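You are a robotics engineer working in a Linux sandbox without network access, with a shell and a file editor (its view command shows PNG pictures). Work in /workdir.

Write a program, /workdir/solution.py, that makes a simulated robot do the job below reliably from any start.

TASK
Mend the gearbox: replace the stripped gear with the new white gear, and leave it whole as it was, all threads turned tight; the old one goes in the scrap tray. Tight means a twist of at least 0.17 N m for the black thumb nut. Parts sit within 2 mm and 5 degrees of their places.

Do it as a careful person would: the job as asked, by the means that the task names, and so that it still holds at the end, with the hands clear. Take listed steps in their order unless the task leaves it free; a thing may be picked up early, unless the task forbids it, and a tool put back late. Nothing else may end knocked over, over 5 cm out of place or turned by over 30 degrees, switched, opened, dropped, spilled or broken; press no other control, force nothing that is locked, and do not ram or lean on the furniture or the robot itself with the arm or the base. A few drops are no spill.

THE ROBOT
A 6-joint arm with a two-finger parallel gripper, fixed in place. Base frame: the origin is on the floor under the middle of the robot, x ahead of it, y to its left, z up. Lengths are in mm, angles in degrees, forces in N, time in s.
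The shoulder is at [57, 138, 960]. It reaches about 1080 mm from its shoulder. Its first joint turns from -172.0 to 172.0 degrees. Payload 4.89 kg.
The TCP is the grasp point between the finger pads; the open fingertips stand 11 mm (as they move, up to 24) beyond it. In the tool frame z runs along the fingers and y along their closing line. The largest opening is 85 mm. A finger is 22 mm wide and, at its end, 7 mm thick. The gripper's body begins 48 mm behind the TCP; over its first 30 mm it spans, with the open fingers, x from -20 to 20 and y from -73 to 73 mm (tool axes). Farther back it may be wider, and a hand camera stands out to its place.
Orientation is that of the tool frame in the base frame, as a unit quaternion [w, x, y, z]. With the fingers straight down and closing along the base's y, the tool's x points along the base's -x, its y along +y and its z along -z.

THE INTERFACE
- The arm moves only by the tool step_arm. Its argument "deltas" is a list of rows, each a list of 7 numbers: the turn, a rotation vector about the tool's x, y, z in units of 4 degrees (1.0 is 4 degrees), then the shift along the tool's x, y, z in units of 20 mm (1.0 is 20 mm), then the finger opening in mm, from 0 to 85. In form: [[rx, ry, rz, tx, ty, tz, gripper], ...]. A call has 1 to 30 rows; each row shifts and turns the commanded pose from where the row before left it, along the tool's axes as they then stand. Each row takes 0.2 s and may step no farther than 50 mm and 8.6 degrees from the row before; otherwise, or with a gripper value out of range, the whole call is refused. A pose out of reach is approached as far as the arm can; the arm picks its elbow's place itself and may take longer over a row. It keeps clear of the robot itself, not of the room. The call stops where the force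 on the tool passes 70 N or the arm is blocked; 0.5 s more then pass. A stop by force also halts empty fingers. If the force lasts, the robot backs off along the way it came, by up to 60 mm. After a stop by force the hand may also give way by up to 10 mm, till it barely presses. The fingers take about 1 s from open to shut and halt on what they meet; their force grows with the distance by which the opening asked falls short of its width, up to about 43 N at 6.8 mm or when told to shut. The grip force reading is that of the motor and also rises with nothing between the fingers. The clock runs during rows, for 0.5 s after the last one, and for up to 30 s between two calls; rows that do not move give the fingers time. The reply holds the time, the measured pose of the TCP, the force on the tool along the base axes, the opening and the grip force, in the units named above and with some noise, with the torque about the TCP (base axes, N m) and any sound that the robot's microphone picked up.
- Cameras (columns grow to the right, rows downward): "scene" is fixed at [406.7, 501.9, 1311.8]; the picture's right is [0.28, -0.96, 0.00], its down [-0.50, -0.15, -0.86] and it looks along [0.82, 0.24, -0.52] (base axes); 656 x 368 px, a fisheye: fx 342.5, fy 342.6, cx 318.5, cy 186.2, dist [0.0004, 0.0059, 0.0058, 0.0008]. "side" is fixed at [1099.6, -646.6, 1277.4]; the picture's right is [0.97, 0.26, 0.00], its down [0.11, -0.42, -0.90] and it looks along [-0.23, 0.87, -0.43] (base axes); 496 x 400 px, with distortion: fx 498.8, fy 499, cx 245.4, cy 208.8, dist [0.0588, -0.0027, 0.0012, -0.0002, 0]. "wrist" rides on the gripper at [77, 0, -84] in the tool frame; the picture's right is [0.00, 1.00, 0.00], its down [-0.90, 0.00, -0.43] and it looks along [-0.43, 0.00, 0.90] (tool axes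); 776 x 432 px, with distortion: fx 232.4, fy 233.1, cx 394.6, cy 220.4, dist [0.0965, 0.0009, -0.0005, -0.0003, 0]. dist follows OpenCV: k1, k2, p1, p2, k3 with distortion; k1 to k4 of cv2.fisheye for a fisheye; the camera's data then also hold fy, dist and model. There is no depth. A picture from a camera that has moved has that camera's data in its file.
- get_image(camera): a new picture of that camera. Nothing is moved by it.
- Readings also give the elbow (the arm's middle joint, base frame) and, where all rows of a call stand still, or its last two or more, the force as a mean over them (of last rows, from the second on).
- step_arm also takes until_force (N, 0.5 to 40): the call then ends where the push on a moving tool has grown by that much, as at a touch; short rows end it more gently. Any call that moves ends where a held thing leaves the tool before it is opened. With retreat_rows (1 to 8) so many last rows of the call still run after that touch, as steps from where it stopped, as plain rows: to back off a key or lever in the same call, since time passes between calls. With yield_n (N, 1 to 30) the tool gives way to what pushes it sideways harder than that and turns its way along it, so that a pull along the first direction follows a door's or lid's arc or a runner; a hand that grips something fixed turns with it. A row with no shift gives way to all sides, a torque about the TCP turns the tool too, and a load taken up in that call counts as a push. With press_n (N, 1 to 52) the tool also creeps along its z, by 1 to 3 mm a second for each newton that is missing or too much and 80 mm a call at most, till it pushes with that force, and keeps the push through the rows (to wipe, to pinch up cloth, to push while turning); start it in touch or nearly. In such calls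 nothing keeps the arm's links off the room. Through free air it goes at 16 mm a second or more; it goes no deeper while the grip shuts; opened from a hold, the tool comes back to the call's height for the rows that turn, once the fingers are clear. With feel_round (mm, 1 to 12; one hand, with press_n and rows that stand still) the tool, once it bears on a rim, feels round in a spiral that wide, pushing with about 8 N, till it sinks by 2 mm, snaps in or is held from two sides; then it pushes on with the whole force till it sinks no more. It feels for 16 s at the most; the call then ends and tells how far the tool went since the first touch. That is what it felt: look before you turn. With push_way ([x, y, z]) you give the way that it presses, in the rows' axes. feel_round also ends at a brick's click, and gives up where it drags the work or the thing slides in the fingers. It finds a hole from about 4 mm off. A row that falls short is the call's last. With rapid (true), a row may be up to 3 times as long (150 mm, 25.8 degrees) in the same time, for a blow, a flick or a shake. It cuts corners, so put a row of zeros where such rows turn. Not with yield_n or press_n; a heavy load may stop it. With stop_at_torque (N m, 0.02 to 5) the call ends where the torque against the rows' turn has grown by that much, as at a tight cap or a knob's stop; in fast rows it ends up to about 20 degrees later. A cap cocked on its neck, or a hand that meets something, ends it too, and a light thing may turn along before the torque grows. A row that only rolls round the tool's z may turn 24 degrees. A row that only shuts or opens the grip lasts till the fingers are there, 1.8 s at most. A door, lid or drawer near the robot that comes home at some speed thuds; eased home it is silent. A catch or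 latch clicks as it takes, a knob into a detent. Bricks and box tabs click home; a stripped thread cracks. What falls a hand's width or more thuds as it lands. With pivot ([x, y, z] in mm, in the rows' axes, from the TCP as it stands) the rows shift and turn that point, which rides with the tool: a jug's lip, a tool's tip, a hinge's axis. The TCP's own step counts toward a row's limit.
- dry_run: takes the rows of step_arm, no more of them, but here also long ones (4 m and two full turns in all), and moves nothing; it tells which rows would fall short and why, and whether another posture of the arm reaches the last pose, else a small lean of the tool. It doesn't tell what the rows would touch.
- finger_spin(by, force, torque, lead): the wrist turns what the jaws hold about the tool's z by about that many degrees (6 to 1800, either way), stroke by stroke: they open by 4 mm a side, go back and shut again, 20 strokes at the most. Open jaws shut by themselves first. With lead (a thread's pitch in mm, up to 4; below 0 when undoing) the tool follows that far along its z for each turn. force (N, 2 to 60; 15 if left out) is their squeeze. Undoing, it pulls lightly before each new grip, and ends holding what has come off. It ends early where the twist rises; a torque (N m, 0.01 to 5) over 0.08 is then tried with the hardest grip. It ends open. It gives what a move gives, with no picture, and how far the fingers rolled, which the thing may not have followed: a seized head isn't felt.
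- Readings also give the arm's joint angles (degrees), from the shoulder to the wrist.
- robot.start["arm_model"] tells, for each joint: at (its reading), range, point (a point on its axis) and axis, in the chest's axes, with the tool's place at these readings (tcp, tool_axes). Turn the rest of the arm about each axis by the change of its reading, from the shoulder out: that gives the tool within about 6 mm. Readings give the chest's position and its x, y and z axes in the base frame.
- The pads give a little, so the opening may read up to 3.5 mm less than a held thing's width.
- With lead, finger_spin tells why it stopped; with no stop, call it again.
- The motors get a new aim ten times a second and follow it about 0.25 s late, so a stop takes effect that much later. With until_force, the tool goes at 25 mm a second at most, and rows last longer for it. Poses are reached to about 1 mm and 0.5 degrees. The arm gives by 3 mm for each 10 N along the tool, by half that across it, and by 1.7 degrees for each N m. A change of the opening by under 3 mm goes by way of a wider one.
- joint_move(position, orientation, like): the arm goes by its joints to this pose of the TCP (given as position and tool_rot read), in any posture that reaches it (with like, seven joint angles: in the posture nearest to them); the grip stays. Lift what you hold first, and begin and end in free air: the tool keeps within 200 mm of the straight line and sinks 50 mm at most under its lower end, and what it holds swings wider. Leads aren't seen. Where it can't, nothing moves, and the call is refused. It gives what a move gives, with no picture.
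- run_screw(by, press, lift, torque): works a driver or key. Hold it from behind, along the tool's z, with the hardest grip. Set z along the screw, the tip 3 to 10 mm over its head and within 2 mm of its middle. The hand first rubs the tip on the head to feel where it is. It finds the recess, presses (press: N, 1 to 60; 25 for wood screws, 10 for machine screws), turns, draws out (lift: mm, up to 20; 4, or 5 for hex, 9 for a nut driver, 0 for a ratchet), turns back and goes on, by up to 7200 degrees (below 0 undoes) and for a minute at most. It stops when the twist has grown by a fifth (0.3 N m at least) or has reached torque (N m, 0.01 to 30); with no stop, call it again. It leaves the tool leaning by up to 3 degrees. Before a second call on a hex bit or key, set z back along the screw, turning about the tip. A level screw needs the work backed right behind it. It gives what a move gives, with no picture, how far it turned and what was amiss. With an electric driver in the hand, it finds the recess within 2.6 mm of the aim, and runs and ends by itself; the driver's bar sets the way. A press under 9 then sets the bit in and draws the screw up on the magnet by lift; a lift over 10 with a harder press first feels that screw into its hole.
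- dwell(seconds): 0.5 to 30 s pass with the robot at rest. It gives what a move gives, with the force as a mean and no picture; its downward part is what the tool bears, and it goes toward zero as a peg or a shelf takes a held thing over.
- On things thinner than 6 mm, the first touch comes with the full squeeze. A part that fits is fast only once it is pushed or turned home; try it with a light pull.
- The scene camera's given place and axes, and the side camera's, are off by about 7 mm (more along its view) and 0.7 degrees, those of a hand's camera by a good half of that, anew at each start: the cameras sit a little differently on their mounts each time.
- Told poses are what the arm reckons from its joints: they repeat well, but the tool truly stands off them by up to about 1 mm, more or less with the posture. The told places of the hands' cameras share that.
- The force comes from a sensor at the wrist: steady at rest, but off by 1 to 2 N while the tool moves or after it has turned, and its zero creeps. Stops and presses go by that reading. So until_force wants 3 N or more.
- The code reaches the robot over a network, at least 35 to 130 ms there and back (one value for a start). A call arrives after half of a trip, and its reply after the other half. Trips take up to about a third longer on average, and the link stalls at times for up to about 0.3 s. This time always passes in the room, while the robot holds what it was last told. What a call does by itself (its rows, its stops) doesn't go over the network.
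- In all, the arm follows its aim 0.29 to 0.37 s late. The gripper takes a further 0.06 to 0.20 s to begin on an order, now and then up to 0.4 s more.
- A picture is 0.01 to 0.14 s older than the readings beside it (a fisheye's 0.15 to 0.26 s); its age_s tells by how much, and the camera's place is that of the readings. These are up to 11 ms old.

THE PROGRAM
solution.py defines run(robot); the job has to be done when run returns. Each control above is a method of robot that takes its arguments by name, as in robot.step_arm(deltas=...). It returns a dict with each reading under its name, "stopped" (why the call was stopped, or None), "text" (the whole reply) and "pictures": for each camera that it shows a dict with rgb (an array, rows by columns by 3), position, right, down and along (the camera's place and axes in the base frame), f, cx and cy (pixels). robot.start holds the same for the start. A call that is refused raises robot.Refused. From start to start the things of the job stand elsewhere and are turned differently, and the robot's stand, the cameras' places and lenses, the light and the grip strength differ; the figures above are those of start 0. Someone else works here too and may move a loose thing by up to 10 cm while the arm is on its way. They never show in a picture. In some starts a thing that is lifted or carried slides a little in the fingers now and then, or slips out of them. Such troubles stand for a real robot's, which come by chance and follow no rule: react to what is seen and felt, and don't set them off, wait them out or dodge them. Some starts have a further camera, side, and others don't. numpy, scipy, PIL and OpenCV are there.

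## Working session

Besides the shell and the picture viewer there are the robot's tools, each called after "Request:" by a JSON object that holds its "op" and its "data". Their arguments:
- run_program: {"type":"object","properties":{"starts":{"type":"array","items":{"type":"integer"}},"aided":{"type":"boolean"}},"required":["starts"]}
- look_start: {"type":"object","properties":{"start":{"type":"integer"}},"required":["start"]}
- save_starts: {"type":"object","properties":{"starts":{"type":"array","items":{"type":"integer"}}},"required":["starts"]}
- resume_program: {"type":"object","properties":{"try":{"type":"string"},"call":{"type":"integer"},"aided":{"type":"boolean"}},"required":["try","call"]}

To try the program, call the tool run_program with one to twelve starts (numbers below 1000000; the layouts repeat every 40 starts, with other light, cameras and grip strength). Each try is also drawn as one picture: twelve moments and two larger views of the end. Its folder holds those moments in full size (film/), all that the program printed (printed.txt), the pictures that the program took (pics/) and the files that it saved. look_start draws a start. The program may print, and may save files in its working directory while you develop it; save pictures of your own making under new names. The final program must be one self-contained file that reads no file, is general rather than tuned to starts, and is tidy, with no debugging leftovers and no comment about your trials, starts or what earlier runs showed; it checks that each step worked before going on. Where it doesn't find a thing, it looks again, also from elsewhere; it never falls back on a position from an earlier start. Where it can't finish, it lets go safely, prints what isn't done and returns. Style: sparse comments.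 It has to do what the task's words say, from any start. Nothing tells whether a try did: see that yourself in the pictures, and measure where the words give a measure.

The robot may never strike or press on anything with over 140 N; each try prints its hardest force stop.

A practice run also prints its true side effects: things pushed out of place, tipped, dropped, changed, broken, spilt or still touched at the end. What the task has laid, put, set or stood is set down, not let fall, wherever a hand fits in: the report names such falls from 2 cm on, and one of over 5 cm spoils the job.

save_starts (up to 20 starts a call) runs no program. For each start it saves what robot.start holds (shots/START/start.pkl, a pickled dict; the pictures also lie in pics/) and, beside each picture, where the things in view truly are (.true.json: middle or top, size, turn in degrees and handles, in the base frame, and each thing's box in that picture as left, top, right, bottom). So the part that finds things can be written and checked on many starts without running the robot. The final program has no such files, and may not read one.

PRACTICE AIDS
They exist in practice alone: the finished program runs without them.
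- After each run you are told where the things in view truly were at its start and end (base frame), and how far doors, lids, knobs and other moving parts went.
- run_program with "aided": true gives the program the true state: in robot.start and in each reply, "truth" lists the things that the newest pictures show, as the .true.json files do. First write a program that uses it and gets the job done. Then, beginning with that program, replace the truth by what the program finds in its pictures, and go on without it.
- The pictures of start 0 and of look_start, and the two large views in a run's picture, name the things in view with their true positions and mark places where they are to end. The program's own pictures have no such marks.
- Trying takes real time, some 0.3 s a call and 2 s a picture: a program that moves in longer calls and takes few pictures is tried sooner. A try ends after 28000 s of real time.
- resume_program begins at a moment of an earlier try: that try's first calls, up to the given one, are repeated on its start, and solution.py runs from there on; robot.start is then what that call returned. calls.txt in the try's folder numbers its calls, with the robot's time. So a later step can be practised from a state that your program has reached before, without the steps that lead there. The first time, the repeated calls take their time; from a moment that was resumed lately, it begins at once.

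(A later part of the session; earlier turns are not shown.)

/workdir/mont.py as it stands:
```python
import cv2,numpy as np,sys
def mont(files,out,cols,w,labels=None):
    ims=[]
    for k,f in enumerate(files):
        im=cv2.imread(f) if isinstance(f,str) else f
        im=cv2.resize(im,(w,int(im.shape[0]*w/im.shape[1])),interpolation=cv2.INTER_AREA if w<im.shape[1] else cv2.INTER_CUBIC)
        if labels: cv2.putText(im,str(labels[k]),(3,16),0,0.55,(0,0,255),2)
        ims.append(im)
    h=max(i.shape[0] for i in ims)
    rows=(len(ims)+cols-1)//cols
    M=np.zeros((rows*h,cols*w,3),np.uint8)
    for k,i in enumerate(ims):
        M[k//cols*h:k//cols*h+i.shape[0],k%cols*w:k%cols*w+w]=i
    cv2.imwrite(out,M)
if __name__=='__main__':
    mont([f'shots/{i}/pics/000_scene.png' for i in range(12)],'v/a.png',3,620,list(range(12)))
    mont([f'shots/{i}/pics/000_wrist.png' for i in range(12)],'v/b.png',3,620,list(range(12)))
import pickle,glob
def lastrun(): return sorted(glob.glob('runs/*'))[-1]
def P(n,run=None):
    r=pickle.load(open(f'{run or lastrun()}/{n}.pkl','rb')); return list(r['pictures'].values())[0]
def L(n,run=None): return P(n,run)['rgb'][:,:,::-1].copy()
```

```bash
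cd /workdir; cat src/p1_vision.py; cat src/dev.py
```

```text
"""Mend the gearbox: swap its stripped gear for the new white one.

Lengths are in mm and angles in degrees. A pose is (x, y, z of the foot, yaw).
"""
from functools import partial

import cv2
import numpy as np
from scipy.spatial.transform import Rotation

DESK = 750.0
TRAY_FLOOR = 4.0
ARM_AXIS = np.array([60.0, 0.0])
UPRIGHT_REACH = 902.0
TRAVEL = DESK + 136
SURVEY_HEIGHT = DESK + 297
NEAR_SURVEY = ((58, 760), (46, 810), (35, 690), (22, 790))  # bearing, distance
WIDE_SURVEY = ((10, 700), (28, 600), (34, 820), (52, 600), (66, 800), (75, 680))
HEADINGS = np.arange(0.0, 360.0, 15.0)
CAMERA_OFFSET = 77.0
ROLL_LIMIT = 168.0
THREAD_PITCH = 0.8
TIGHT = 0.28

RED, GREEN, BLUE = np.eye(3)
LIGHT = np.full(3, 0.5)
ANY = np.zeros(3)
UP = np.array([0.0, 0.0, 1.0])


# Geometry

def wrap(angle, period=360.0):
    return (angle + period / 2) % period - period / 2


def direction(angle):
    a = np.radians(angle)
    return np.stack([np.cos(a), np.sin(a), 0 * a], -1)


def turn(angle):
    return np.array([direction(angle), direction(angle + 90.0), UP]).T


def at(point, z):
    return np.array([point[0], point[1], z], float)


def to_world(pose, points):
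    return np.asarray(points, float) @ turn(pose[3]).T + pose[:3]


def to_body(pose, points):
    return (np.asarray(points, float) - pose[:3]) @ turn(pose[3])


def apart(a, b):
    return np.linalg.norm(np.asarray(a)[..., :2] - np.asarray(b)[..., :2], axis=-1)


def bearing(point, origin=ARM_AXIS):
    return np.degrees(np.arctan2(point[1] - origin[1], point[0] - origin[0]))


def lattice(centre, radius, cell):
    steps = np.arange(-round(radius / cell), round(radius / cell) + 1) * float(cell)
    x, y = np.meshgrid(steps, steps)
    return np.stack([x, y, 0 * x], -1) + np.asarray(centre, float)[:3]


def small_turn(degrees):
    return cv2.Rodrigues(np.radians(degrees))[0]


# Shapes. An edge is a row of: place, outward normal, colour change outward, wall height.

def edges(points, normals, change, wall):
    return np.c_[points, normals, np.tile([*change, wall], (len(points), 1))]


def line(start, end, count, change, wall=0.0):
    along = np.subtract(end, start)
    normal = np.cross(along, UP) / np.linalg.norm(along)
    points = start + np.outer(np.arange(1, count + 1) / (count + 1), along)
    return edges(points, np.tile(normal, (count, 1)), change, wall)


def rectangle(us, vs, z, counts, change, wall=0.0):
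    corners = [(us[0], vs[0], z), (us[1], vs[0], z), (us[1], vs[1], z), (us[0], vs[1], z)]
    return np.vstack([line(corners[k], corners[(k + 1) % 4], counts[k % 2], change, wall)
                      for k in range(4)])


def circle(u, z, radius, count, change, wall=0.0):
    normals = direction(np.arange(count) * 360.0 / count)
    return edges(normals * radius + [u, 0, z], normals, change, wall)


def flanks():
    middles = 7.5 + 15.0 * np.arange(24)
    return np.vstack([edges(23.8 * direction(middles + side * 3.3) + 6 * UP,
                            direction(middles + side * 75.0), ANY, np.inf) for side in (-1, 1)])


class Shape:
    """A few edges to search by, many edges to measure by, and boxes that may hide them."""

    def __init__(self, rough, fine, solids=(), yaws=(0.0,)):
        self.rough, self.fine = np.vstack(rough), np.vstack(fine)
        self.solids, self.yaws = list(solids), yaws

    def plus(self, other, offset):
        shift = np.r_[offset, np.zeros(7)]
        solids = self.solids + [np.add(box, offset) for box in other.solids]
        return Shape([self.rough, other.rough + shift], [self.fine, other.fine + shift],
                     solids, self.yaws)

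    def hides(self, points, eye, beyond):
        way = points - eye + 1e-9
        hidden = np.zeros(len(points), bool)
        for low, high in self.solids:
            a, b = (low - eye) / way, (high - eye) / way
            enter, leave = np.minimum(a, b).max(1), np.maximum(a, b).min(1)
            hidden |= (enter < leave) & ((enter < 1) | beyond)
        return hidden

    def seen_from(self, eye):
        rows = self.fine.copy()
        points, normals, walls = rows[:, :3], rows[:, 3:6], rows[:, 9]
        facing = ((eye - points) * normals).sum(1) / (eye[2] - points[:, 2])
        hidden = self.hides(points - normals, eye, False)
        hidden |= np.isinf(walls) & (facing > 0.03)
        points[:, 2] -= np.where(np.isfinite(walls) & (facing > 0), walls, 0)
        hidden |= self.hides(points + 1.5 * normals, eye, False)
        hidden |= self.hides(points + 0.5 * normals, eye, walls > 0)
        return rows[~hidden]


SHAFTS = (-23.15, 11.3, 45.75)
STUDS = (-85.0, 85.0)
ALL_ROUND = np.arange(0.0, 360.0, 3.0)

FRAME = Shape(
    [rectangle((-108, 108), (-40, 40), 0, (8, 4), RED),
     rectangle((-100, 100), (-33, 33), 35, (8, 4), RED),
     rectangle((-81, -35), (-31, -23), 35, (5, 1), -LIGHT)],
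    [rectangle((-108, 108), (-40, 40), 4, (10, 8), RED, 4),
     rectangle((-99.8, 99.8), (-32.85, 32.85), 35.2, (30, 14), RED, np.inf),
     rectangle((-81.3, -34.9), (-30.8, -23.35), 35.6, (16, 6), -LIGHT)],
    [[(-108, -40, 0.5), (108, 40, 3.5)], [(-100, -33, 4), (100, 33, 35)],
     [(-91, -6, 35), (-79, 6, 67)], [(79, -6, 35), (91, 6, 67)]],
    ALL_ROUND)
GEARED_FRAME = Shape([FRAME.rough], [FRAME.fine],
                     FRAME.solids + [[(u - 18, -24, z), (u + 18, 24, z + 6)]
                                     for u, z in zip(SHAFTS, (37, 45, 53))], ALL_ROUND)
COVER_MARKS = Shape(
    [rectangle((-70, -56), (-11, 11), 3, (2, 4), GREEN - RED)],
    [rectangle((-70, -56), (-11, 11), 3.3, (6, 10), GREEN - RED)]
    + [circle(u, 3, 2.85, 16, LIGHT) for u in SHAFTS],
    [[(-96, -13, 0.3), (96, 13, 2.7)], [(-47, 11, 3), (47, 13, 14)],
     [(-47, -13, 3), (47, -11, 14)]])
COVER = Shape(
    [COVER_MARKS.rough, rectangle((-96, 96), (-13, 13), 3, (10, 3), RED - BLUE)],
    [rectangle((-70, -56), (-11, 11), 3.3, (6, 10), GREEN - RED),
     rectangle((-96, 96), (-13, 13), 3, (30, 6), ANY, np.inf)]
    + [circle(u, 3, 2.75, 12, ANY) for u in SHAFTS + STUDS],
    COVER_MARKS.solids, np.arange(0.0, 360.0, 2.0))
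NUT_BORE = Shape([circle(0, 12, 12.5, 12, RED)], [circle(0, 12.6, 2.55, 16, 2 * LIGHT)],
                 [[(-11, -7, 4), (11, 7, 12)], [(-7, -11, 4), (7, 11, 12)]])
NUT = Shape([NUT_BORE.rough], [NUT_BORE.fine, circle(0, 12.6, 11.6, 32, RED, np.inf)])
TRAY = Shape([rectangle((-55, 55), (-55, 55), 15, (6, 6), 2 * GREEN - BLUE)],
             [rectangle((-55, 55), (-55, 55), 19, (12, 12), 2 * GREEN - BLUE, np.inf)],
             yaws=np.arange(0.0, 90.0, 5.0))
COVERED_FRAME = GEARED_FRAME.plus(COVER_MARKS, (0, 0, 67))
GEARBOX = COVERED_FRAME.plus(NUT_BORE, (STUDS[0], 0, 70)).plus(NUT_BORE, (STUDS[1], 0, 70))


def gear_shape(height, change):
    return Shape([circle(0, 6, 23, 24, change)], [flanks(), circle(0, height, 2.7, 24, ANY)])


# Pictures

def camera_axes(picture):
    return np.array([picture["right"], picture["down"], picture["along"]], float).T


class View:
    """A picture of the wrist camera.

    `rig` is the camera's told place and axes on the hand; `mount` corrects its turn,
    its place and the hand's tilt.
    """

    def __init__(self, picture, hand, opening, rig, mount):
        self.rgb = cv2.GaussianBlur(np.asarray(picture["rgb"], np.float32), (0, 0), 0.6)
        self.focal = np.array([picture["f"], picture.get("fy", picture["f"])])
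        self.middle = np.array([picture["cx"], picture["cy"]]) - 0.4
        self.dist = np.array(picture.get("dist", np.zeros(5)), float)
        self.told_axes = camera_axes(picture)
        self.hand, self.hand_axes = hand, self.told_axes @ rig[1].T
        self.told_eye = hand + self.hand_axes @ rig[0]
        self.set_mount(mount)
        self.open = np.zeros(self.rgb.shape[:2], np.uint8)
        self.open[4:-35, 4:-4] = 1
        tip = 24 - 13 * (opening / 85) ** 2.5
        outline = [(x * wide, opening / 2 + out, z) for x in (-1, 1) for wide, out, z in
                   ((12.5, -1, tip), (12.5, 9, tip), (14, -1, -50), (14, 18, tip - 30))]
        knuckle = [(x * 18, y, z) for x in (-1, 1) for y, z in
                   ((opening / 2, -50), (opening / 2 + 12, tip - 36), (75, -45), (75, -65))]
        for side in (-1, 1):
            for corners in (outline, knuckle):
                self.mask(hand + np.multiply(corners, [1, side, 1]) @ self.hand_axes.T)

    def set_mount(self, mount):
        tilt = small_turn([mount[6], mount[7], 0.0])
        self.eye = self.hand + tilt @ (self.told_eye + self.told_axes @ mount[3:6] - self.hand)
        self.axes = tilt @ self.told_axes @ small_turn(mount[:3])

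    def mask(self, corners):
        pixels = np.clip(self.project(corners), -3000, 3000).round().astype(np.int32)
        cv2.fillConvexPoly(self.open, cv2.convexHull(pixels), 0)

    def project(self, points):
        q = (points - self.eye) @ self.axes
        depth = np.maximum(q[..., 2], 1.0)
        x, y = np.clip(q[..., 0] / depth, -5, 5), np.clip(q[..., 1] / depth, -5, 5)
        k1, k2, p1, p2, k3 = self.dist
        r2 = x * x + y * y
        gain = 1 + r2 * (k1 + r2 * (k2 + r2 * k3))
        bent = [x * gain + 2 * p1 * x * y + p2 * (r2 + 2 * x * x),
                y * gain + p1 * (r2 + 2 * y * y) + 2 * p2 * x * y]
        return np.stack(bent, -1) * self.focal + self.middle

    def sample(self, image, pixels, how=cv2.INTER_CUBIC):
        grid = np.float32(pixels).reshape(-1, pixels.shape[-2], 2)
        values = cv2.remap(image, grid, None, how, borderMode=cv2.BORDER_REPLICATE)
        return values.reshape(pixels.shape[:-1] + image.shape[2:])

    def colours(self, points):
        return self.sample(self.rgb, self.project(points))

    def shows(self, points):
        return self.sample(self.open, self.project(points), cv2.INTER_NEAREST) > 0


def scan(view, shape, centre, radius, count=4, cell=3.0, yaws=None):
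    """Search round `centre` for the shape's rough edges; give the best (score, pose) pairs."""
    rough = shape.rough
    margin = int(apart(rough, (0, 0)).max() / cell) + 3
    size = 2 * round(radius / cell) + 1
    planes, layers = {}, {}
    for z in set(rough[:, 2]):
        points = lattice(centre[:3] + z * UP, (size // 2 + margin) * cell, cell)
        planes[z] = np.where(view.shows(points)[..., None], view.colours(points), np.nan)
    for key in {(row[2], *row[6:9]) for row in rough}:
        layers[key] = np.float32(planes[key[0]] @ key[1:] / 40)
    best = np.full((size, size), -1.0, np.float32)
    best_yaw = np.zeros((size, size), np.float32)
    for yaw in yaws or shape.yaws:
        total = np.zeros((size, size), np.float32)
        middles = rough[:, :3] @ turn(yaw).T / cell + margin
        normals = rough[:, 3:6] @ turn(yaw).T * 1.3
        for row, (x0, y0, _), (x1, y1, _) in zip(rough, np.rint(middles - normals).astype(int),
                                                 np.rint(middles + normals).astype(int)):
            layer = layers[(row[2], *row[6:9])]
            rise = layer[y1:y1 + size, x1:x1 + size] - layer[y0:y0 + size, x0:x0 + size]
            total += np.fmin(np.fmax(rise, -0.1), 1.0)
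        best_yaw[total > best] = yaw
        best = np.maximum(best, total)
    best += 0.15 * (cv2.blur(best, (3, 3)) - best)
    found = []
    for _ in range(count):
        i, j = np.unravel_index(best.argmax(), best.shape)
        offset = np.array([j - size // 2, i - size // 2, 0]) * cell
        found.append((best[i, j] / len(rough), np.r_[centre[:3] + offset, best_yaw[i, j]]))
        cv2.circle(best, (int(j), int(i)), 4, -1.0, -1)
    return found


class Match:
    """Where a view shows a shape's edges, sought within `reach` pixels of a given pose."""

    def __init__(self, view, shape, pose, reach):
        self.view = view
        rows = shape.seen_from(to_body(pose, view.eye))
        world = to_world(pose, rows[:, :3])
        outward = rows[:, 3:6] @ turn(pose[3]).T
        pixels = view.project(world)
        along = view.project(world + 0.1 * np.cross(UP, outward)) - pixels
        normals = np.c_[-along[:, 1], along[:, 0]]
        normals /= np.linalg.norm(normals, axis=1, keepdims=True) + 1e-12
        steps = np.arange(-reach - 1, reach + 1.01, 0.25)
        strips = view.sample(view.rgb, pixels[:, None] + steps[:, None] * normals[:, None])
        rise = strips[:, 6:] - strips[:, :-6]
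        change = rows[:, None, 6:9]
        strength = np.where(change.any(2), (rise * change).sum(2), np.linalg.norm(rise, axis=2))
        steps = steps[4:-4]
        before, here, after = strength[:, :-2], strength[:, 1:-1], strength[:, 2:]
        peaks = here * ((here >= before) & (here >= after))
        pick = np.arange(len(rows)), (peaks / (1 + (steps / reach) ** 2)).argmax(1)
        bend = np.minimum((before - 2 * here + after)[pick], -1e-6)
        offsets = steps[pick[1]] + 0.125 * (before - after)[pick] / bend
        shown = view.shows(world)
        hit = shown & (peaks[pick] > 6)
        self.shown = int(shown.sum())
        self.close = int((hit & (abs(offsets) < 0.9)).sum())
        self.points, self.normals = rows[hit, :3], normals[hit]
        self.targets = (pixels + offsets[:, None] * normals)[hit]

    def errors(self, pose):
        pixels = self.view.project(to_world(pose, self.points))
        return ((pixels - self.targets) * self.normals).sum(1)


def solve(errors, start, prior, spread, scale):
    """Robust least squares, with each unknown held near `prior` according to its `spread`."""
    values = np.array(start, float)
    hold = (0.3 / np.maximum(spread, 1e-4)) ** 2
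    for _ in range(4):
        now = errors(values)
        slopes = np.array([errors(values + 1e-3 * step) - now
                           for step in np.eye(len(values))]).T / 1e-3
        weighted = slopes.T / (1 + (now / scale) ** 2)
        values -= np.linalg.solve(weighted @ slopes + np.diag(hold),
                                  weighted @ now + hold * (values - prior))
    return values


def agreement(views, shape, pose):
    """The share of the edges in sight that are where they should be, in the worst view."""
    matches = [Match(view, shape, pose, 2.0) for view in views]
    return min(m.close / max(m.shown, min(30, len(shape.fine) / 2)) for m in matches)


def fit(views, shape, pose, spread=(9, 9, 0, 9), reaches=(6, 4, 2.5, 1.5, 1.5)):
    """Refine a pose; give it with its agreement."""
    prior = pose = np.array(pose, float)
    for reach in reaches:
        matches = [Match(view, shape, pose, reach) for view in views]
        pose = solve(lambda p: np.concatenate([m.errors(p) for m in matches]),
                     pose, prior, spread, reach / 3)
    return pose, agreement(views, shape, pose)


def fit_mount(views, shape, pose):
    """Find the camera's mount and the shape's pose together, from views at several headings."""
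    def errors(values):
        for match in matches:
            match.view.set_mount(values[4:])
        return np.concatenate([match.errors(values[:4]) for match in matches])

    prior = values = np.r_[pose, np.zeros(8)]
    spread = [20, 20, 0, 20, 0.3, 0.3, 0.3, 4, 4, 4, 0.1, 0.1]
    matches = []
    for view in views:
        fits = [fit([view], shape, seed, (9, 9, 3, 1))
                for _, seed in scan(view, shape, pose, 24, 3, 2.0, [pose[3]])]
        matches.append(Match(view, shape, max(fits, key=lambda item: item[1])[0], 3))
    for scale, reach in ((6, 3), (1, 2), (0.6, 1.5), (0.4, 1.5), (0.4, 1.5)):
        values = solve(errors, values, prior, spread, scale)
        errors(values)
        matches = [Match(view, shape, values[:4], reach) for view in views]
    return values[4:], values[:4], agreement(views, shape, values[:4])


def ripple(view, centres, radius, teeth):
    """How the colour goes up and down `teeth` times round each centre, and how evenly."""
    angles = np.arange(teeth * 6) * 60.0 / teeth
    points = centres[:, None] + radius * direction(angles)
    colours = view.colours(points)
    shown = view.shows(points)
    shown &= np.roll(shown, 3, 1) & np.roll(shown, -3, 1)
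    swing = colours - (np.roll(colours, 3, 1) + np.roll(colours, -3, 1)) / 2
    swing *= (shown / (np.linalg.norm(swing, axis=2) + 12))[..., None]
    wave = np.einsum("nac,a->nc", swing, np.exp(1j * np.radians(angles * teeth)))
    return wave * 2 / np.maximum(shown.sum(1), teeth * 2)[:, None]


def find_teeth(view, pose, radius=6.0):
    """Centre a gear on its ring of teeth and turn it to face a gap; give the ring's clearness."""
    centre = pose[:3] + 6 * UP
    for span, cell in ((radius, 1.0), (min(radius, 0.8), 0.2)):
        centres = lattice(centre, span, cell).reshape(-1, 3)
        waves = ripple(view, centres, 23.6, 24)
        best = np.linalg.norm(waves, axis=1).argmax()
        centre, wave = centres[best], waves[best]
    rays = direction(np.arange(0.0, 360.0, 2.5))
    shown = view.shows(centre + 19.5 * rays) & view.shows(centre + 23 * rays)
    tooth = (view.colours(centre + 19.5 * rays) - view.colours(centre + 23 * rays))[shown].sum(0)
    gap = np.degrees(np.angle(wave @ tooth)) / 24 + 7.5
    return np.r_[centre - 6 * UP, pose[3] + wrap(gap - pose[3], 15)], np.linalg.norm(wave)


def pinion_yaw(view, pose):
    """The yaw at which a gap of the wheel lines up with a tooth of the pinion on it."""
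    wave = sum(ripple(view, pose[None, :3] + 15 * UP, radius, 10).sum() for radius in (9, 10.3))
    yaws = pose[3] + 15.0 * np.arange(12)
    return yaws[abs(wrap(yaws - np.degrees(np.angle(wave)) / 10, 36)).argmin()]


def hsv(rgb):
    """Hue from -60 to 300, saturation and brightness."""
    rgb = np.float32(np.clip(rgb, 0, 255)) / 255
    values = cv2.cvtColor(rgb.reshape(1, -1, 3), cv2.COLOR_RGB2HSV).reshape(rgb.shape)
    return (values[..., 0] + 60) % 360 - 60, values[..., 1], values[..., 2]


def colour_name(view, centre, radius):
    points = centre + radius * direction(np.arange(0.0, 360.0, 10.0))
    shown = view.shows(points)
    if not shown.any():
        return None
    hue, saturation, brightness = hsv(np.median(view.colours(points)[shown], axis=0))
    if saturation > 0.2 and 100 < hue < 180:
        return "green"
    if saturation > 0.42 and 200 < hue < 250 and brightness > 0.3:
        return "blue"
    if saturation > 0.14 and 30 < hue < 80:
        return "tan"
    if saturation > 0.25 and hue <= 30:
        return "red" if hue < 10 else "orange"
    return "grey"
import sys,pickle,glob,json,time; sys.path.insert(0,'/workdir')
for f in sorted(glob.glob('/workdir/src/p[0-9]_*.py')): exec(compile(open(f).read(),f,'exec'))
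from mont import mont
np.set_printoptions(suppress=True,linewidth=200,precision=2)
def tposes(truth):
    T={}
    for t in truth:
        if 'foot_top_z' in t: T[t['name']+('2' if t['name'] in T else '')]=np.array([*t['centre'][:2],t['foot_top_z'][0],t['yaw']],float)
    return T
def draw(v,items=(),k=2,mask=True,crop=None):
    im=v.rgb[:,:,::-1].copy()
    if mask: im[v.open==0]=im[v.open==0]*0.7+[0,60,0]
    im=cv2.resize(im,None,fx=k,fy=k,interpolation=cv2.INTER_CUBIC).clip(0,255).astype(np.uint8)
    for sh,p in items:
        rows=sh.seen_from(to_body(p,v.eye)); W=to_world(p,rows[:,:3])
        for q in v.project(W[v.shows(W)]): cv2.circle(im,tuple(int(x) for x in np.rint(q*k+(k-1)/2)),1+k//3,(0,0,255),-1)
        m=Match(v,sh,p,2)
        for q,e in zip(v.project(to_world(p,m.points)),m.errors(p)): cv2.circle(im,tuple(int(x) for x in np.rint(q*k+(k-1)/2)),1+k//3,(0,255,0) if abs(e)<.9 else (255,0,255),-1)
    if crop is not None:
        c=v.project(np.array(crop[0][:3]))*k; im=cv2.getRectSubPix(im,(int(crop[1]*k),int(crop[1]*k)),(float(c[0]),float(c[1])))
    return im
def lv(run,n):
    run=glob.glob('/workdir/runs/'+run)[-1]
    p,h,o,r,m,t=pickle.load(open(f'{run}/v{n}.pkl','rb')); p['rgb']=cv2.imdecode(p['rgb'],1); v=View(p,h,o,r,m); v.T=tposes(t); v.truth=t; v.n=n; v.mount=m; v.opening=o; return v
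def vns(run): return sorted(int(f.split('/v')[-1][:-4]) for f in glob.glob(glob.glob('/workdir/runs/'+run)[-1]+'/v*.pkl'))
```

```bash
cd /workdir; ls runs | tail -30; d=$(ls -d runs/017*16* | head -1); echo $d; grep -n "STEP" $d/log.txt | head; awk '/STEP 2/,/STEP 3/' $d/log.txt | cut -c1-200 | head -80
```

```text
013_start0
014_start10
014_start11
014_start14
014_start16
014_start21
014_start4
014_start5
014_start6
015_start3
016_start12
016_start13
016_start15
016_start16
016_start17
016_start7
016_start8
016_start9
017_start13
017_start16
017_start18
017_start19
017_start20
017_start21
017_start22
017_start23
017_start24
017_start25
017_start26
017_start27
runs/017_start16
1:0 0 STEP 0
66:37 55 STEP 1
127:87 168 STEP 2
87 168 STEP 2
87 168 > transfer right thumb nut park
87 168 > take_out right thumb nut
88 171       . go 12 (728.80 505.50 885.90) q6 -18.50 F [-2.72, 10.74, 2.74] T [-1.68, -0.37, -0.02] o 37.60 0.00  
89 171    TRUE gearbox frame (702.0, 479.0, 750.0, -43.0, 0)
89 171    TRUE gearbox cover (702.0, 479.0, 817.0, -43.0, 0)
89 171    TRUE blue gear (710.0, 471.0, 795.0, -43.0, 0)
89 171    TRUE green gear (735.0, 447.0, 803.0, -43.0, 0)
89 171    TRUE black thumb nut (557.0, 573.0, 750.0, -141.0, 0)
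89 171    TRUE black thumb nut (764.0, 420.0, 820.0, -43.0, 0)
89 171    TRUE stripped gear (687.0, 496.0, 787.0, -43.0, 0)
89 171   = fit (v89) S248 [702.18 479.26 750.   316.54] -> ([702.12 479.11 750.25 316.69] 0.99)
89 171   = track_frame -> v89
90 174       . go 8 (763.50 419.70 872.20) q6 64.90 F [-0.9, 3.2, 1.0] T [-0.48, -0.13, -0.01] o 37.60 0.00  
91 174   = frame_stands v91 -> True
92 176       . roll 5 (763.80 419.30 872.00) q6 168.20 F [0.6, -2.6, -1.0] T [0.41, 0.09, 0.01] o 37.60 0.00  
93 177       . lower 2 (763.90 419.30 864.90) q6 168.00 F [0.3, 0.3, 0.2] T [-0.06, 0.06, 0.0] o 37.60 0.10  
94 178       . settle 2 (763.70 420.00 864.90) q6 167.90 F [0.4, -0.1, 0.2] T [-0.01, 0.04, -0.01] o 37.60 0.10  
95 179       . settle 2 (763.80 421.10 864.60) q6 168.20 F [-0.3, 0.0, 0.4] T [-0.02, -0.04, 0.0] o 37.60 0.10  
96 180       . settle 2 (763.80 421.00 864.70) q6 167.60 F [0.5, 0.4, 0.2] T [-0.07, 0.06, -0.01] o 37.60 0.00  
97 182       . lower 6 (763.90 421.10 846.90) q6 167.60 F [0.0, 0.0, 0.5] T [0.0, -0.01, 0.01] o 37.60 0.10  
98 184       . grip 1 (764.20 420.70 847.00) q6 167.60 F [0.59, -0.8, 0.16] T [-0.08, -0.1, 0.01] o 23.20 37.10  
98 184 > unscrew right thumb nut
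99 188       . roll 15 (764.10 420.60 847.70) q6 -168.10 F [-4.1, 19.2, 5.7] T [-2.84, -0.55, -0.09] o 23.20 36.80  
100 189       . grip 1 (764.10 420.60 847.70) q6 -168.10 F [-5.14, 19.46, 5.29] T [-2.92, -0.72, -0.05] o 33.20 0.00  
101 193       . regrip_nut 16 (764.00 421.40 847.60) q6 168.50 F [0.2, -0.1, 0.0] T [0.01, 0.02, -0.01] o 33.20 0.10  
102 195       . grip 1 (764.30 421.00 847.70) q6 168.40 F [0.81, -0.97, -0.04] T [-0.18, -0.06, 0.02] o 23.60 37.50  
103 198       . roll 15 (764.30 420.80 848.70) q6 -168.20 F [-4.5, 16.2, 5.8] T [-2.76, -0.73, -0.09] o 23.60 36.70  
104 201       . grip 1 (764.20 420.70 848.70) q6 -168.40 F [-5.23, 19.3, 5.32] T [-2.95, -0.74, -0.06] o 33.20 0.10  
105 204       . regrip_nut 16 (763.90 420.80 848.20) q6 168.60 F [-0.2, -0.3, -0.4] T [0.04, -0.04, 0.0] o 33.60 0.10  
106 206       . grip 1 (764.00 420.80 848.30) q6 168.50 F [0.16, -0.2, -0.05] T [0.04, 0.04, -0.01] o 24.00 36.60  
107 210       . roll 15 (764.00 420.70 849.00) q6 -168.30 F [-5.3, 18.9, 4.8] T [-2.86, -0.71, -0.08] o 24.00 36.70  
108 211       . grip 1 (764.00 420.60 849.10) q6 -168.40 F [-5.22, 19.43, 5.06] T [-2.93, -0.64, -0.04] o 32.80 0.20  
109 215       . regrip_nut 16 (763.80 421.50 849.10) q6 168.50 F [0.2, -0.2, -0.1] T [0.01, 0.01, 0.0] o 32.80 0.00  
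110 217       . grip 1 (764.10 420.90 849.40) q6 168.50 F [0.78, -0.99, -0.1] T [-0.02, -0.01, 0.0] o 24.00 36.60  
111 220       . roll 15 (764.30 421.00 850.00) q6 -168.00 F [-5.0, 19.0, 5.3] T [-2.93, -0.75, -0.05] o 24.00 36.30  
112 222       . grip 1 (764.30 421.00 850.00) q6 -168.00 F [-5.42, 19.47, 5.28] T [-2.99, -0.74, -0.06] o 32.80 0.20  
113 226       . regrip_nut 16 (764.30 421.30 850.20) q6 167.80 F [0.4, -0.4, 0.1] T [0.06, 0.06, 0.0] o 32.80 0.10  
114 228       . grip 1 (764.40 421.20 849.50) q6 167.70 F [0.35, -0.34, 0.08] T [0.01, -0.01, -0.02] o 23.60 36.80  
115 231       . roll 15 (764.30 420.70 850.20) q6 -168.10 F [-1.8, 18.3, 5.2] T [-2.66, -0.71, -0.11] o 23.60 36.90  
116 233       . grip 1 (764.10 421.10 850.90) q6 -168.20 F [-4.64, 19.01, 4.82] T [-2.93, -0.7, -0.06] o 33.60 0.00  
117 237       . regrip_nut 16 (764.20 421.20 850.90) q6 168.40 F [0.1, -0.4, -0.2] T [0.07, 0.01, 0.02] o 33.60 0.00  
118 238       . grip 1 (764.40 421.00 850.00) q6 168.40 F [0.25, -0.58, -0.02] T [0.07, 0.05, -0.01] o 23.20 36.50  
119 242       . roll 15 (764.80 420.70 850.60) q6 -168.10 F [-4.2, 17.8, 5.0] T [-3.04, -0.77, -0.07] o 23.20 36.70  
120 244       . feel 5 (764.80 420.70 850.70) q6 -168.20 F [-4.05, 17.69, 5.59] T [-3.04, -0.74, -0.05] o 23.20 37.00  
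121 245       . feel 5 (764.80 420.90 850.80) q6 -168.20 F [-3.71, 17.47, 3.71] T [-3.03, -0.71, -0.04] o 23.20 36.40  
122 247       . feel 5 (764.80 420.90 850.80) q6 -168.20 F [-3.53, 17.38, 3.58] T [-3.01, -0.77, -0.03] o 23.20 36.50  
123 249       . feel 5 (764.20 420.70 851.80) q6 -168.10 F [-2.92, 17.99, 3.04] T [-3.1, -0.84, -0.08] o 23.20 36.70  
123 249   = on_thread 4.82 4 -> False
124 250       . take_out 2 (763.10 421.40 858.80) q6 -167.90 F [-2.5, 0.9, -8.7] T [-0.2, -0.19, -0.01] o 23.20 37.00  
125 251       . level 1 (763.60 421.50 885.80) q6 -167.70 F [-1.2, 0.6, -8.5] T [-0.24, -0.24, -0.08] o 23.60 36.40  
125 251 > park right thumb nut
125 251   = parking_place right thumb nut False -> [817.97 300.8  750.   256.69]
126 255       . go 18 (817.00 299.10 885.30) q6 115.70 F [4.44, -17.09, -12.74] T [2.77, 0.56, 0.06] o 23.20 36.90  
127 257       . lower 21 (816.80 299.60 881.80) q6 115.70 F [-1.0, 1.7, -8.0] T [0.04, -0.2, 0.08] o 23.20 36.40 row 3: the force on the tool changed by as much a 
128 258       . level 1 (816.90 299.30 886.70) q6 115.70 F [-0.5, 0.6, -7.7] T [-0.07, -0.19, 0.1] o 23.20 36.80  
128 258   = set_down right thumb nut 750.00 5 -> False
128 258   = parking_place right thumb nut False -> [787.97 354.8  750.   331.69]
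129 260       . go 7 (788.90 352.80 888.70) q6 44.60 F [1.63, 1.89, -2.4] T [-0.98, -0.2, -0.02] o 23.20 37.10  
130 262       . lower 21 (788.40 353.80 873.20) q6 44.70 F [0.3, 0.2, -6.5] T [-0.28, -0.02, -0.06] o 23.20 36.90 row 6: the force on the tool changed by as much a 
131 262       . level 1 (787.50 354.70 885.70) q6 44.90 F [-1.5, 1.5, -8.4] T [-0.16, 0.05, -0.04] o 23.20 36.30  
131 262   = set_down right thumb nut 750.00 15 -> False
131 262   = parking_place right thumb nut False -> [853.97 270.8  750.   286.69]
132 265       . go 7 (853.50 271.30 887.30) q6 82.80 F [-0.23, -1.33, -5.26] T [0.6, -0.17, 0.04] o 23.20 37.20  
133 266       . lower 21 (853.80 271.20 886.20) q6 82.90 F [1.2, -0.4, -5.9] T [-0.09, 0.09, -0.05] o 23.20 36.40 row 3: the force on the tool changed by as much a 
134 267       . level 1 (853.60 270.70 886.60) q6 82.90 F [0.1, -0.7, -6.0] T [-0.02, 0.07, -0.01] o 23.20 37.30  
134 267   = set_down right thumb nut 750.00 25 -> False
134 267   = parking_place right thumb nut False -> [763.97 324.8  750.   256.69]
135 269       . go 6 (764.20 323.70 888.30) q6 118.00 F [0.36, -6.01, -4.43] T [0.38, -0.11, 0.04] o 23.20 37.40  
136 270       . lower 21 (763.50 324.60 878.80) q6 118.10 F [0.7, 2.4, -8.1] T [-0.02, 0.0, -0.02] o 23.20 36.80 row 4: the force on the tool changed by as much a 
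137 271       . level 1 (763.60 324.90 886.20) q6 118.20 F [0.0, 1.5, -7.9] T [-0.12, -0.08, 0.0] o 23.20 36.90  
137 271   = set_down right thumb nut 750.00 25 -> False
137 271 !! Stuck there's no free place on the desk@park:1069 (right thumb nut)
137 271 > park right thumb nut
137 271   = parking_place right thumb nut False -> [415.97 720.8  750.   256.69]
138 275       . go 18 (438.90 695.50 890.70) q6 154.80 F [-1.0, 0.9, -0.3] T [-0.12, -0.05, -0.01] o 0.00 29.60 row 17: the held thing left the tool; the command 
138 275 !! Lost @park:1065 (right thumb nut)
139 276       . level 2 (440.70 693.20 915.90) q6 154.70 F [0.1, 0.4, 0.2] T [-0.06, 0.05, 0.02] o 0.00 29.50  
139 276 !! Lost @withdraw:1217 ()
```

```bash
cd /workdir; grep -h "\. take_out" runs/01[4-7]*/log.txt | sed -E 's/.*F \[([^]]*)\].*/\1/' | awk -F, '{printf "%s ", $3}'; echo; grep -h -B5 "= on_thread" runs/017*/log.txt | grep -E "feel|on_thread" | sed -E 's/.*feel 5 \([0-9.]+ [0-9.]+ ([0-9.]+)\).*F \[[^,]*,[^,]*,([^]]*)\].*/\1:\2/' | tr '\n' ' ' | sed 's/True/True\n/g; s/False/False\n/g' | head -100
```

```text
 -0.3  0.1  -0.8  -0.3  -0.4  -0.5  0.4  -0.5  -1.8  -0.8  -0.3  -1.4  -0.2  -0.1  -1.0  -0.9  -0.6  -0.4  0.1  0.4  -0.6  0.7  -0.3  -1.3  -0.8  -0.4  -0.5  0.7  0.1  -0.2  -0.8  -0.6  -1.0  -0.5  -0.5  -1.2  -1.0  -1.3  -1.1  -0.6  -0.3  -0.5  -0.1  -0.5  -1.1  -0.5  -0.2  -1.9  -1.7  -1.2  -0.9  -0.3  -8.7  -0.8  -0.3  -1.2  -0.7  -0.9  -1.6  0.0  0.1  -1.0  -0.1  -1.2  -1.3  0.1  0.6  -1.3  0.0  -0.6  -0.7  0.0  0.0  -0.2  -0.3  -0.6  -1.0  -0.5  0.2  -1.2  -0.6  -0.7  -1.0  0.0  0.4  -1.0  0.3  -0.7  -0.4  -0.3  -0.3  -0.9  -0.9  -0.6  -0.8  0.4  -0.4  -1.3  -0.4  0.0  -0.1  0.1  -0.8  -0.8  -0.8  0.0  -0.1 
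851.20: -7.73 58 111   = on_thread -4.79 4 -> True
 852.10: -4.75 853.00: -4.8 854.20: -4.79 855.10: -5.02 66 129   = on_thread -5.98 4 -> False
 852.60: -4.93 852.60: -7.47 107 220   = on_thread -4.69 4 -> True
 852.80: -4.89 853.90: -4.87 854.60: -4.91 855.80: -5.0 115 237   = on_thread -5.93 4 -> False
 850.50: 7.53 850.40: 5.28 850.40: 1.78 323 574   = on_thread 4.71 7 -> True
 851.30: 7.27 851.30: 4.89 851.40: 2.01 397 706   = on_thread 3.98 7 -> True
 851.60: 5.32 851.60: 2.56 72 134   = on_thread 5.42 4 -> True
 852.60: 5.29 853.80: 5.14 854.60: 5.08 854.60: 5.14 80 151   = on_thread 4.54 4 -> False
 850.70: 5.59 850.80: 3.71 850.80: 3.58 851.80: 3.04 123 249   = on_thread 4.82 4 -> False
 851.90: -1.54 851.90: -3.69 60 115   = on_thread -1.40 4 -> True
 852.50: -1.5 853.60: -1.59 854.60: -1.72 855.70: -1.67 68 133   = on_thread -2.30 4 -> False
 852.80: -1.32 852.80: -3.85 108 225   = on_thread -1.49 4 -> True
 853.40: -1.08 854.10: -1.01 855.50: -1.2 855.50: -1.3 116 242   = on_thread -2.48 4 -> False
 852.30: 0.49 852.30: -1.69 61 113   = on_thread 1.58 4 -> True
 852.70: 1.43 853.50: 1.09 854.30: 1.04 855.40: 0.79 69 131   = on_thread 0.70 4 -> False
 851.90: -0.87 851.90: -0.96 851.90: -3.78 109 224   = on_thread -0.16 4 -> True
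 853.30: 1.32 854.20: 0.89 855.10: 0.7 855.10: 0.73 117 242   = on_thread 1.14 4 -> False
 851.10: 1.05 851.10: -1.11 851.10: -1.31 851.10: -4.08 368 671   = on_thread -1.87 7 -> True
 851.60: 1.4 851.50: -1.46 851.60: -4.26 444 809   = on_thread -0.67 7 -> True
 851.20: 4.0 851.30: 1.25 60 117   = on_thread 4.11 4 -> True
 852.40: 3.52 853.30: 4.16 854.30: 4.15 855.30: 3.83 68 136   = on_thread 3.24 4 -> False
 850.70: 5.88 850.70: 3.92 850.70: 0.93 110 232   = on_thread 5.02 4 -> True
 851.10: 4.7 852.10: 5.3 852.80: 5.18 854.10: 5.39 118 251   = on_thread 5.25 4 -> False
 850.80: -2.78 850.80: -5.17 850.80: -8.26 412 754   = on_thread -4.71 7 -> True
 850.90: -2.92 851.00: -4.72 851.00: -7.81 485 889   = on_thread -5.82 7 -> True
 851.80: -2.66 851.80: -5.03 58 112   = on_thread -2.61 4 -> True
 852.40: -2.26 853.40: -2.37 854.40: -2.54 854.40: -2.65 66 130   = on_thread -3.68 4 -> False
 851.70: -1.21 851.70: -3.5 105 220   = on_thread -1.65 4 -> True
 852.70: -1.16 853.60: -1.82 854.50: -2.06 854.50: -2.27 113 238   = on_thread -1.84 4 -> False
 850.80: 4.08 850.80: 2.03 850.80: -0.96 338 624   = on_thread 1.70 7 -> True
 851.50: 4.88 851.50: 2.27 851.60: -0.79 414 761   = on_thread 1.78 7 -> True
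 852.10: -9.47 852.10: -12.03 57 108   = on_thread -9.69 4 -> True
 852.50: -9.43 853.20: -9.65 854.40: -9.67 855.40: -9.58 65 126   = on_thread -10.23 4 -> False
 851.70: -8.99 851.70: -11.57 851.70: -12.0 107 217   = on_thread -10.08 4 -> True
 852.00: -9.33 853.20: -9.28 854.10: -9.54 855.30: -9.48 115 234   = on_thread -10.16 4 -> False
 851.90: 11.4 851.90: 9.1 851.90: 8.75 851.90: 6.11 354 613   = on_thread 8.94 7 -> True
 849.80: 11.97 849.80: 10.08 849.80: 7.69 849.80: 3.78 431 742   = on_thread 8.89 7 -> True
 850.90: 1.56 851.30: -2.33 59 117   = on_thread 2.11 4 -> True
 852.30: 3.12 853.50: 2.9 854.40: 2.3 854.40: 2.42 67 136   = on_thread 2.56 4 -> False
 851.60: 2.72 851.60: 1.14 108 229   = on_thread 3.00 4 -> True
 853.30: 2.31 854.30: 2.51 854.30: 2.52 855.30: 2.57 116 247   = on_thread 1.30 4 -> False
 851.30: -0.87 851.30: -2.79 851.30: -4.51 851.30: -6.33 338 633   = on_thread -2.84 7 -> True
 850.70: -0.1 850.70: -2.41 850.70: -3.17 850.70: -5.83 414 774   = on_thread -3.28 7 -> True
 851.70: -4.66 60 113   = on_thread -2.41 4 -> True
 852.90: -1.59 853.70: -1.72 854.60: -1.99 854.60: -2.0 68 130   = on_thread -2.80 4 -> False
 851.40: -1.33 851.40: -3.98 107 219   = on_thread -1.80 4 -> True
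 852.20: -1.53 852.90: -1.77 853.90: -1.83 855.10: -1.67 115 236   = on_thread -2.00 4 -> False
 851.00: 4.5 851.00: 2.2 851.00: -0.54 334 598   = on_thread 1.52 7 -> True
 851.80: 4.87 851.80: 2.24 851.80: -0.48 409 735   = on_thread 1.39 7 -> True
 850.90: -8.4 60 109   = on_thread -5.16 4 -> True
 851.90: -4.53 853.10: -4.52 854.00: -4.6 855.00: -4.7 68 127   = on_thread -4.38 4 -> False
 850.60: -4.41 850.60: -4.45 850.60: -5.34 851.70: -7.97 111 218   = on_thread -4.82 4 -> True
 852.40: -3.79 853.40: -4.22 853.40: -4.31 854.30: -4.22 119 235   = on_thread -5.79 4 -> False
 850.60: 6.7 850.60: 4.51 850.60: 2.42 850.60: 2.41 850.60: 0.71 383 636   = on_thread 3.94 7 -> True
 850.90: 6.99 850.90: 5.16 850.90: 3.12 850.90: 3.29 850.90: 1.63 461 769   = on_thread 4.04 7 -> True
 851.60: -4.84 851.60: -7.67 58 107   = on_thread -4.94 4 -> True
 852.90: -5.28 853.70: -5.42 853.70: -5.4 854.60: -5.63 66 124   = on_thread -5.88 4 -> False
 851.70: -5.54 851.70: -8.26 104 211   = on_thread -5.43 4 -> True
 852.60: -5.58 853.70: -5.41 854.50: -5.35 854.50: -5.33 112 228   = on_thread -6.68 4 -> False
 850.20: 7.84 850.20: 5.6 850.20: 2.58 404 675   = on_thread 5.59 7 -> True
 851.10: 8.12 851.10: 5.62 851.10: 2.67 480 808   = on_thread 5.84 7 -> True
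 
```

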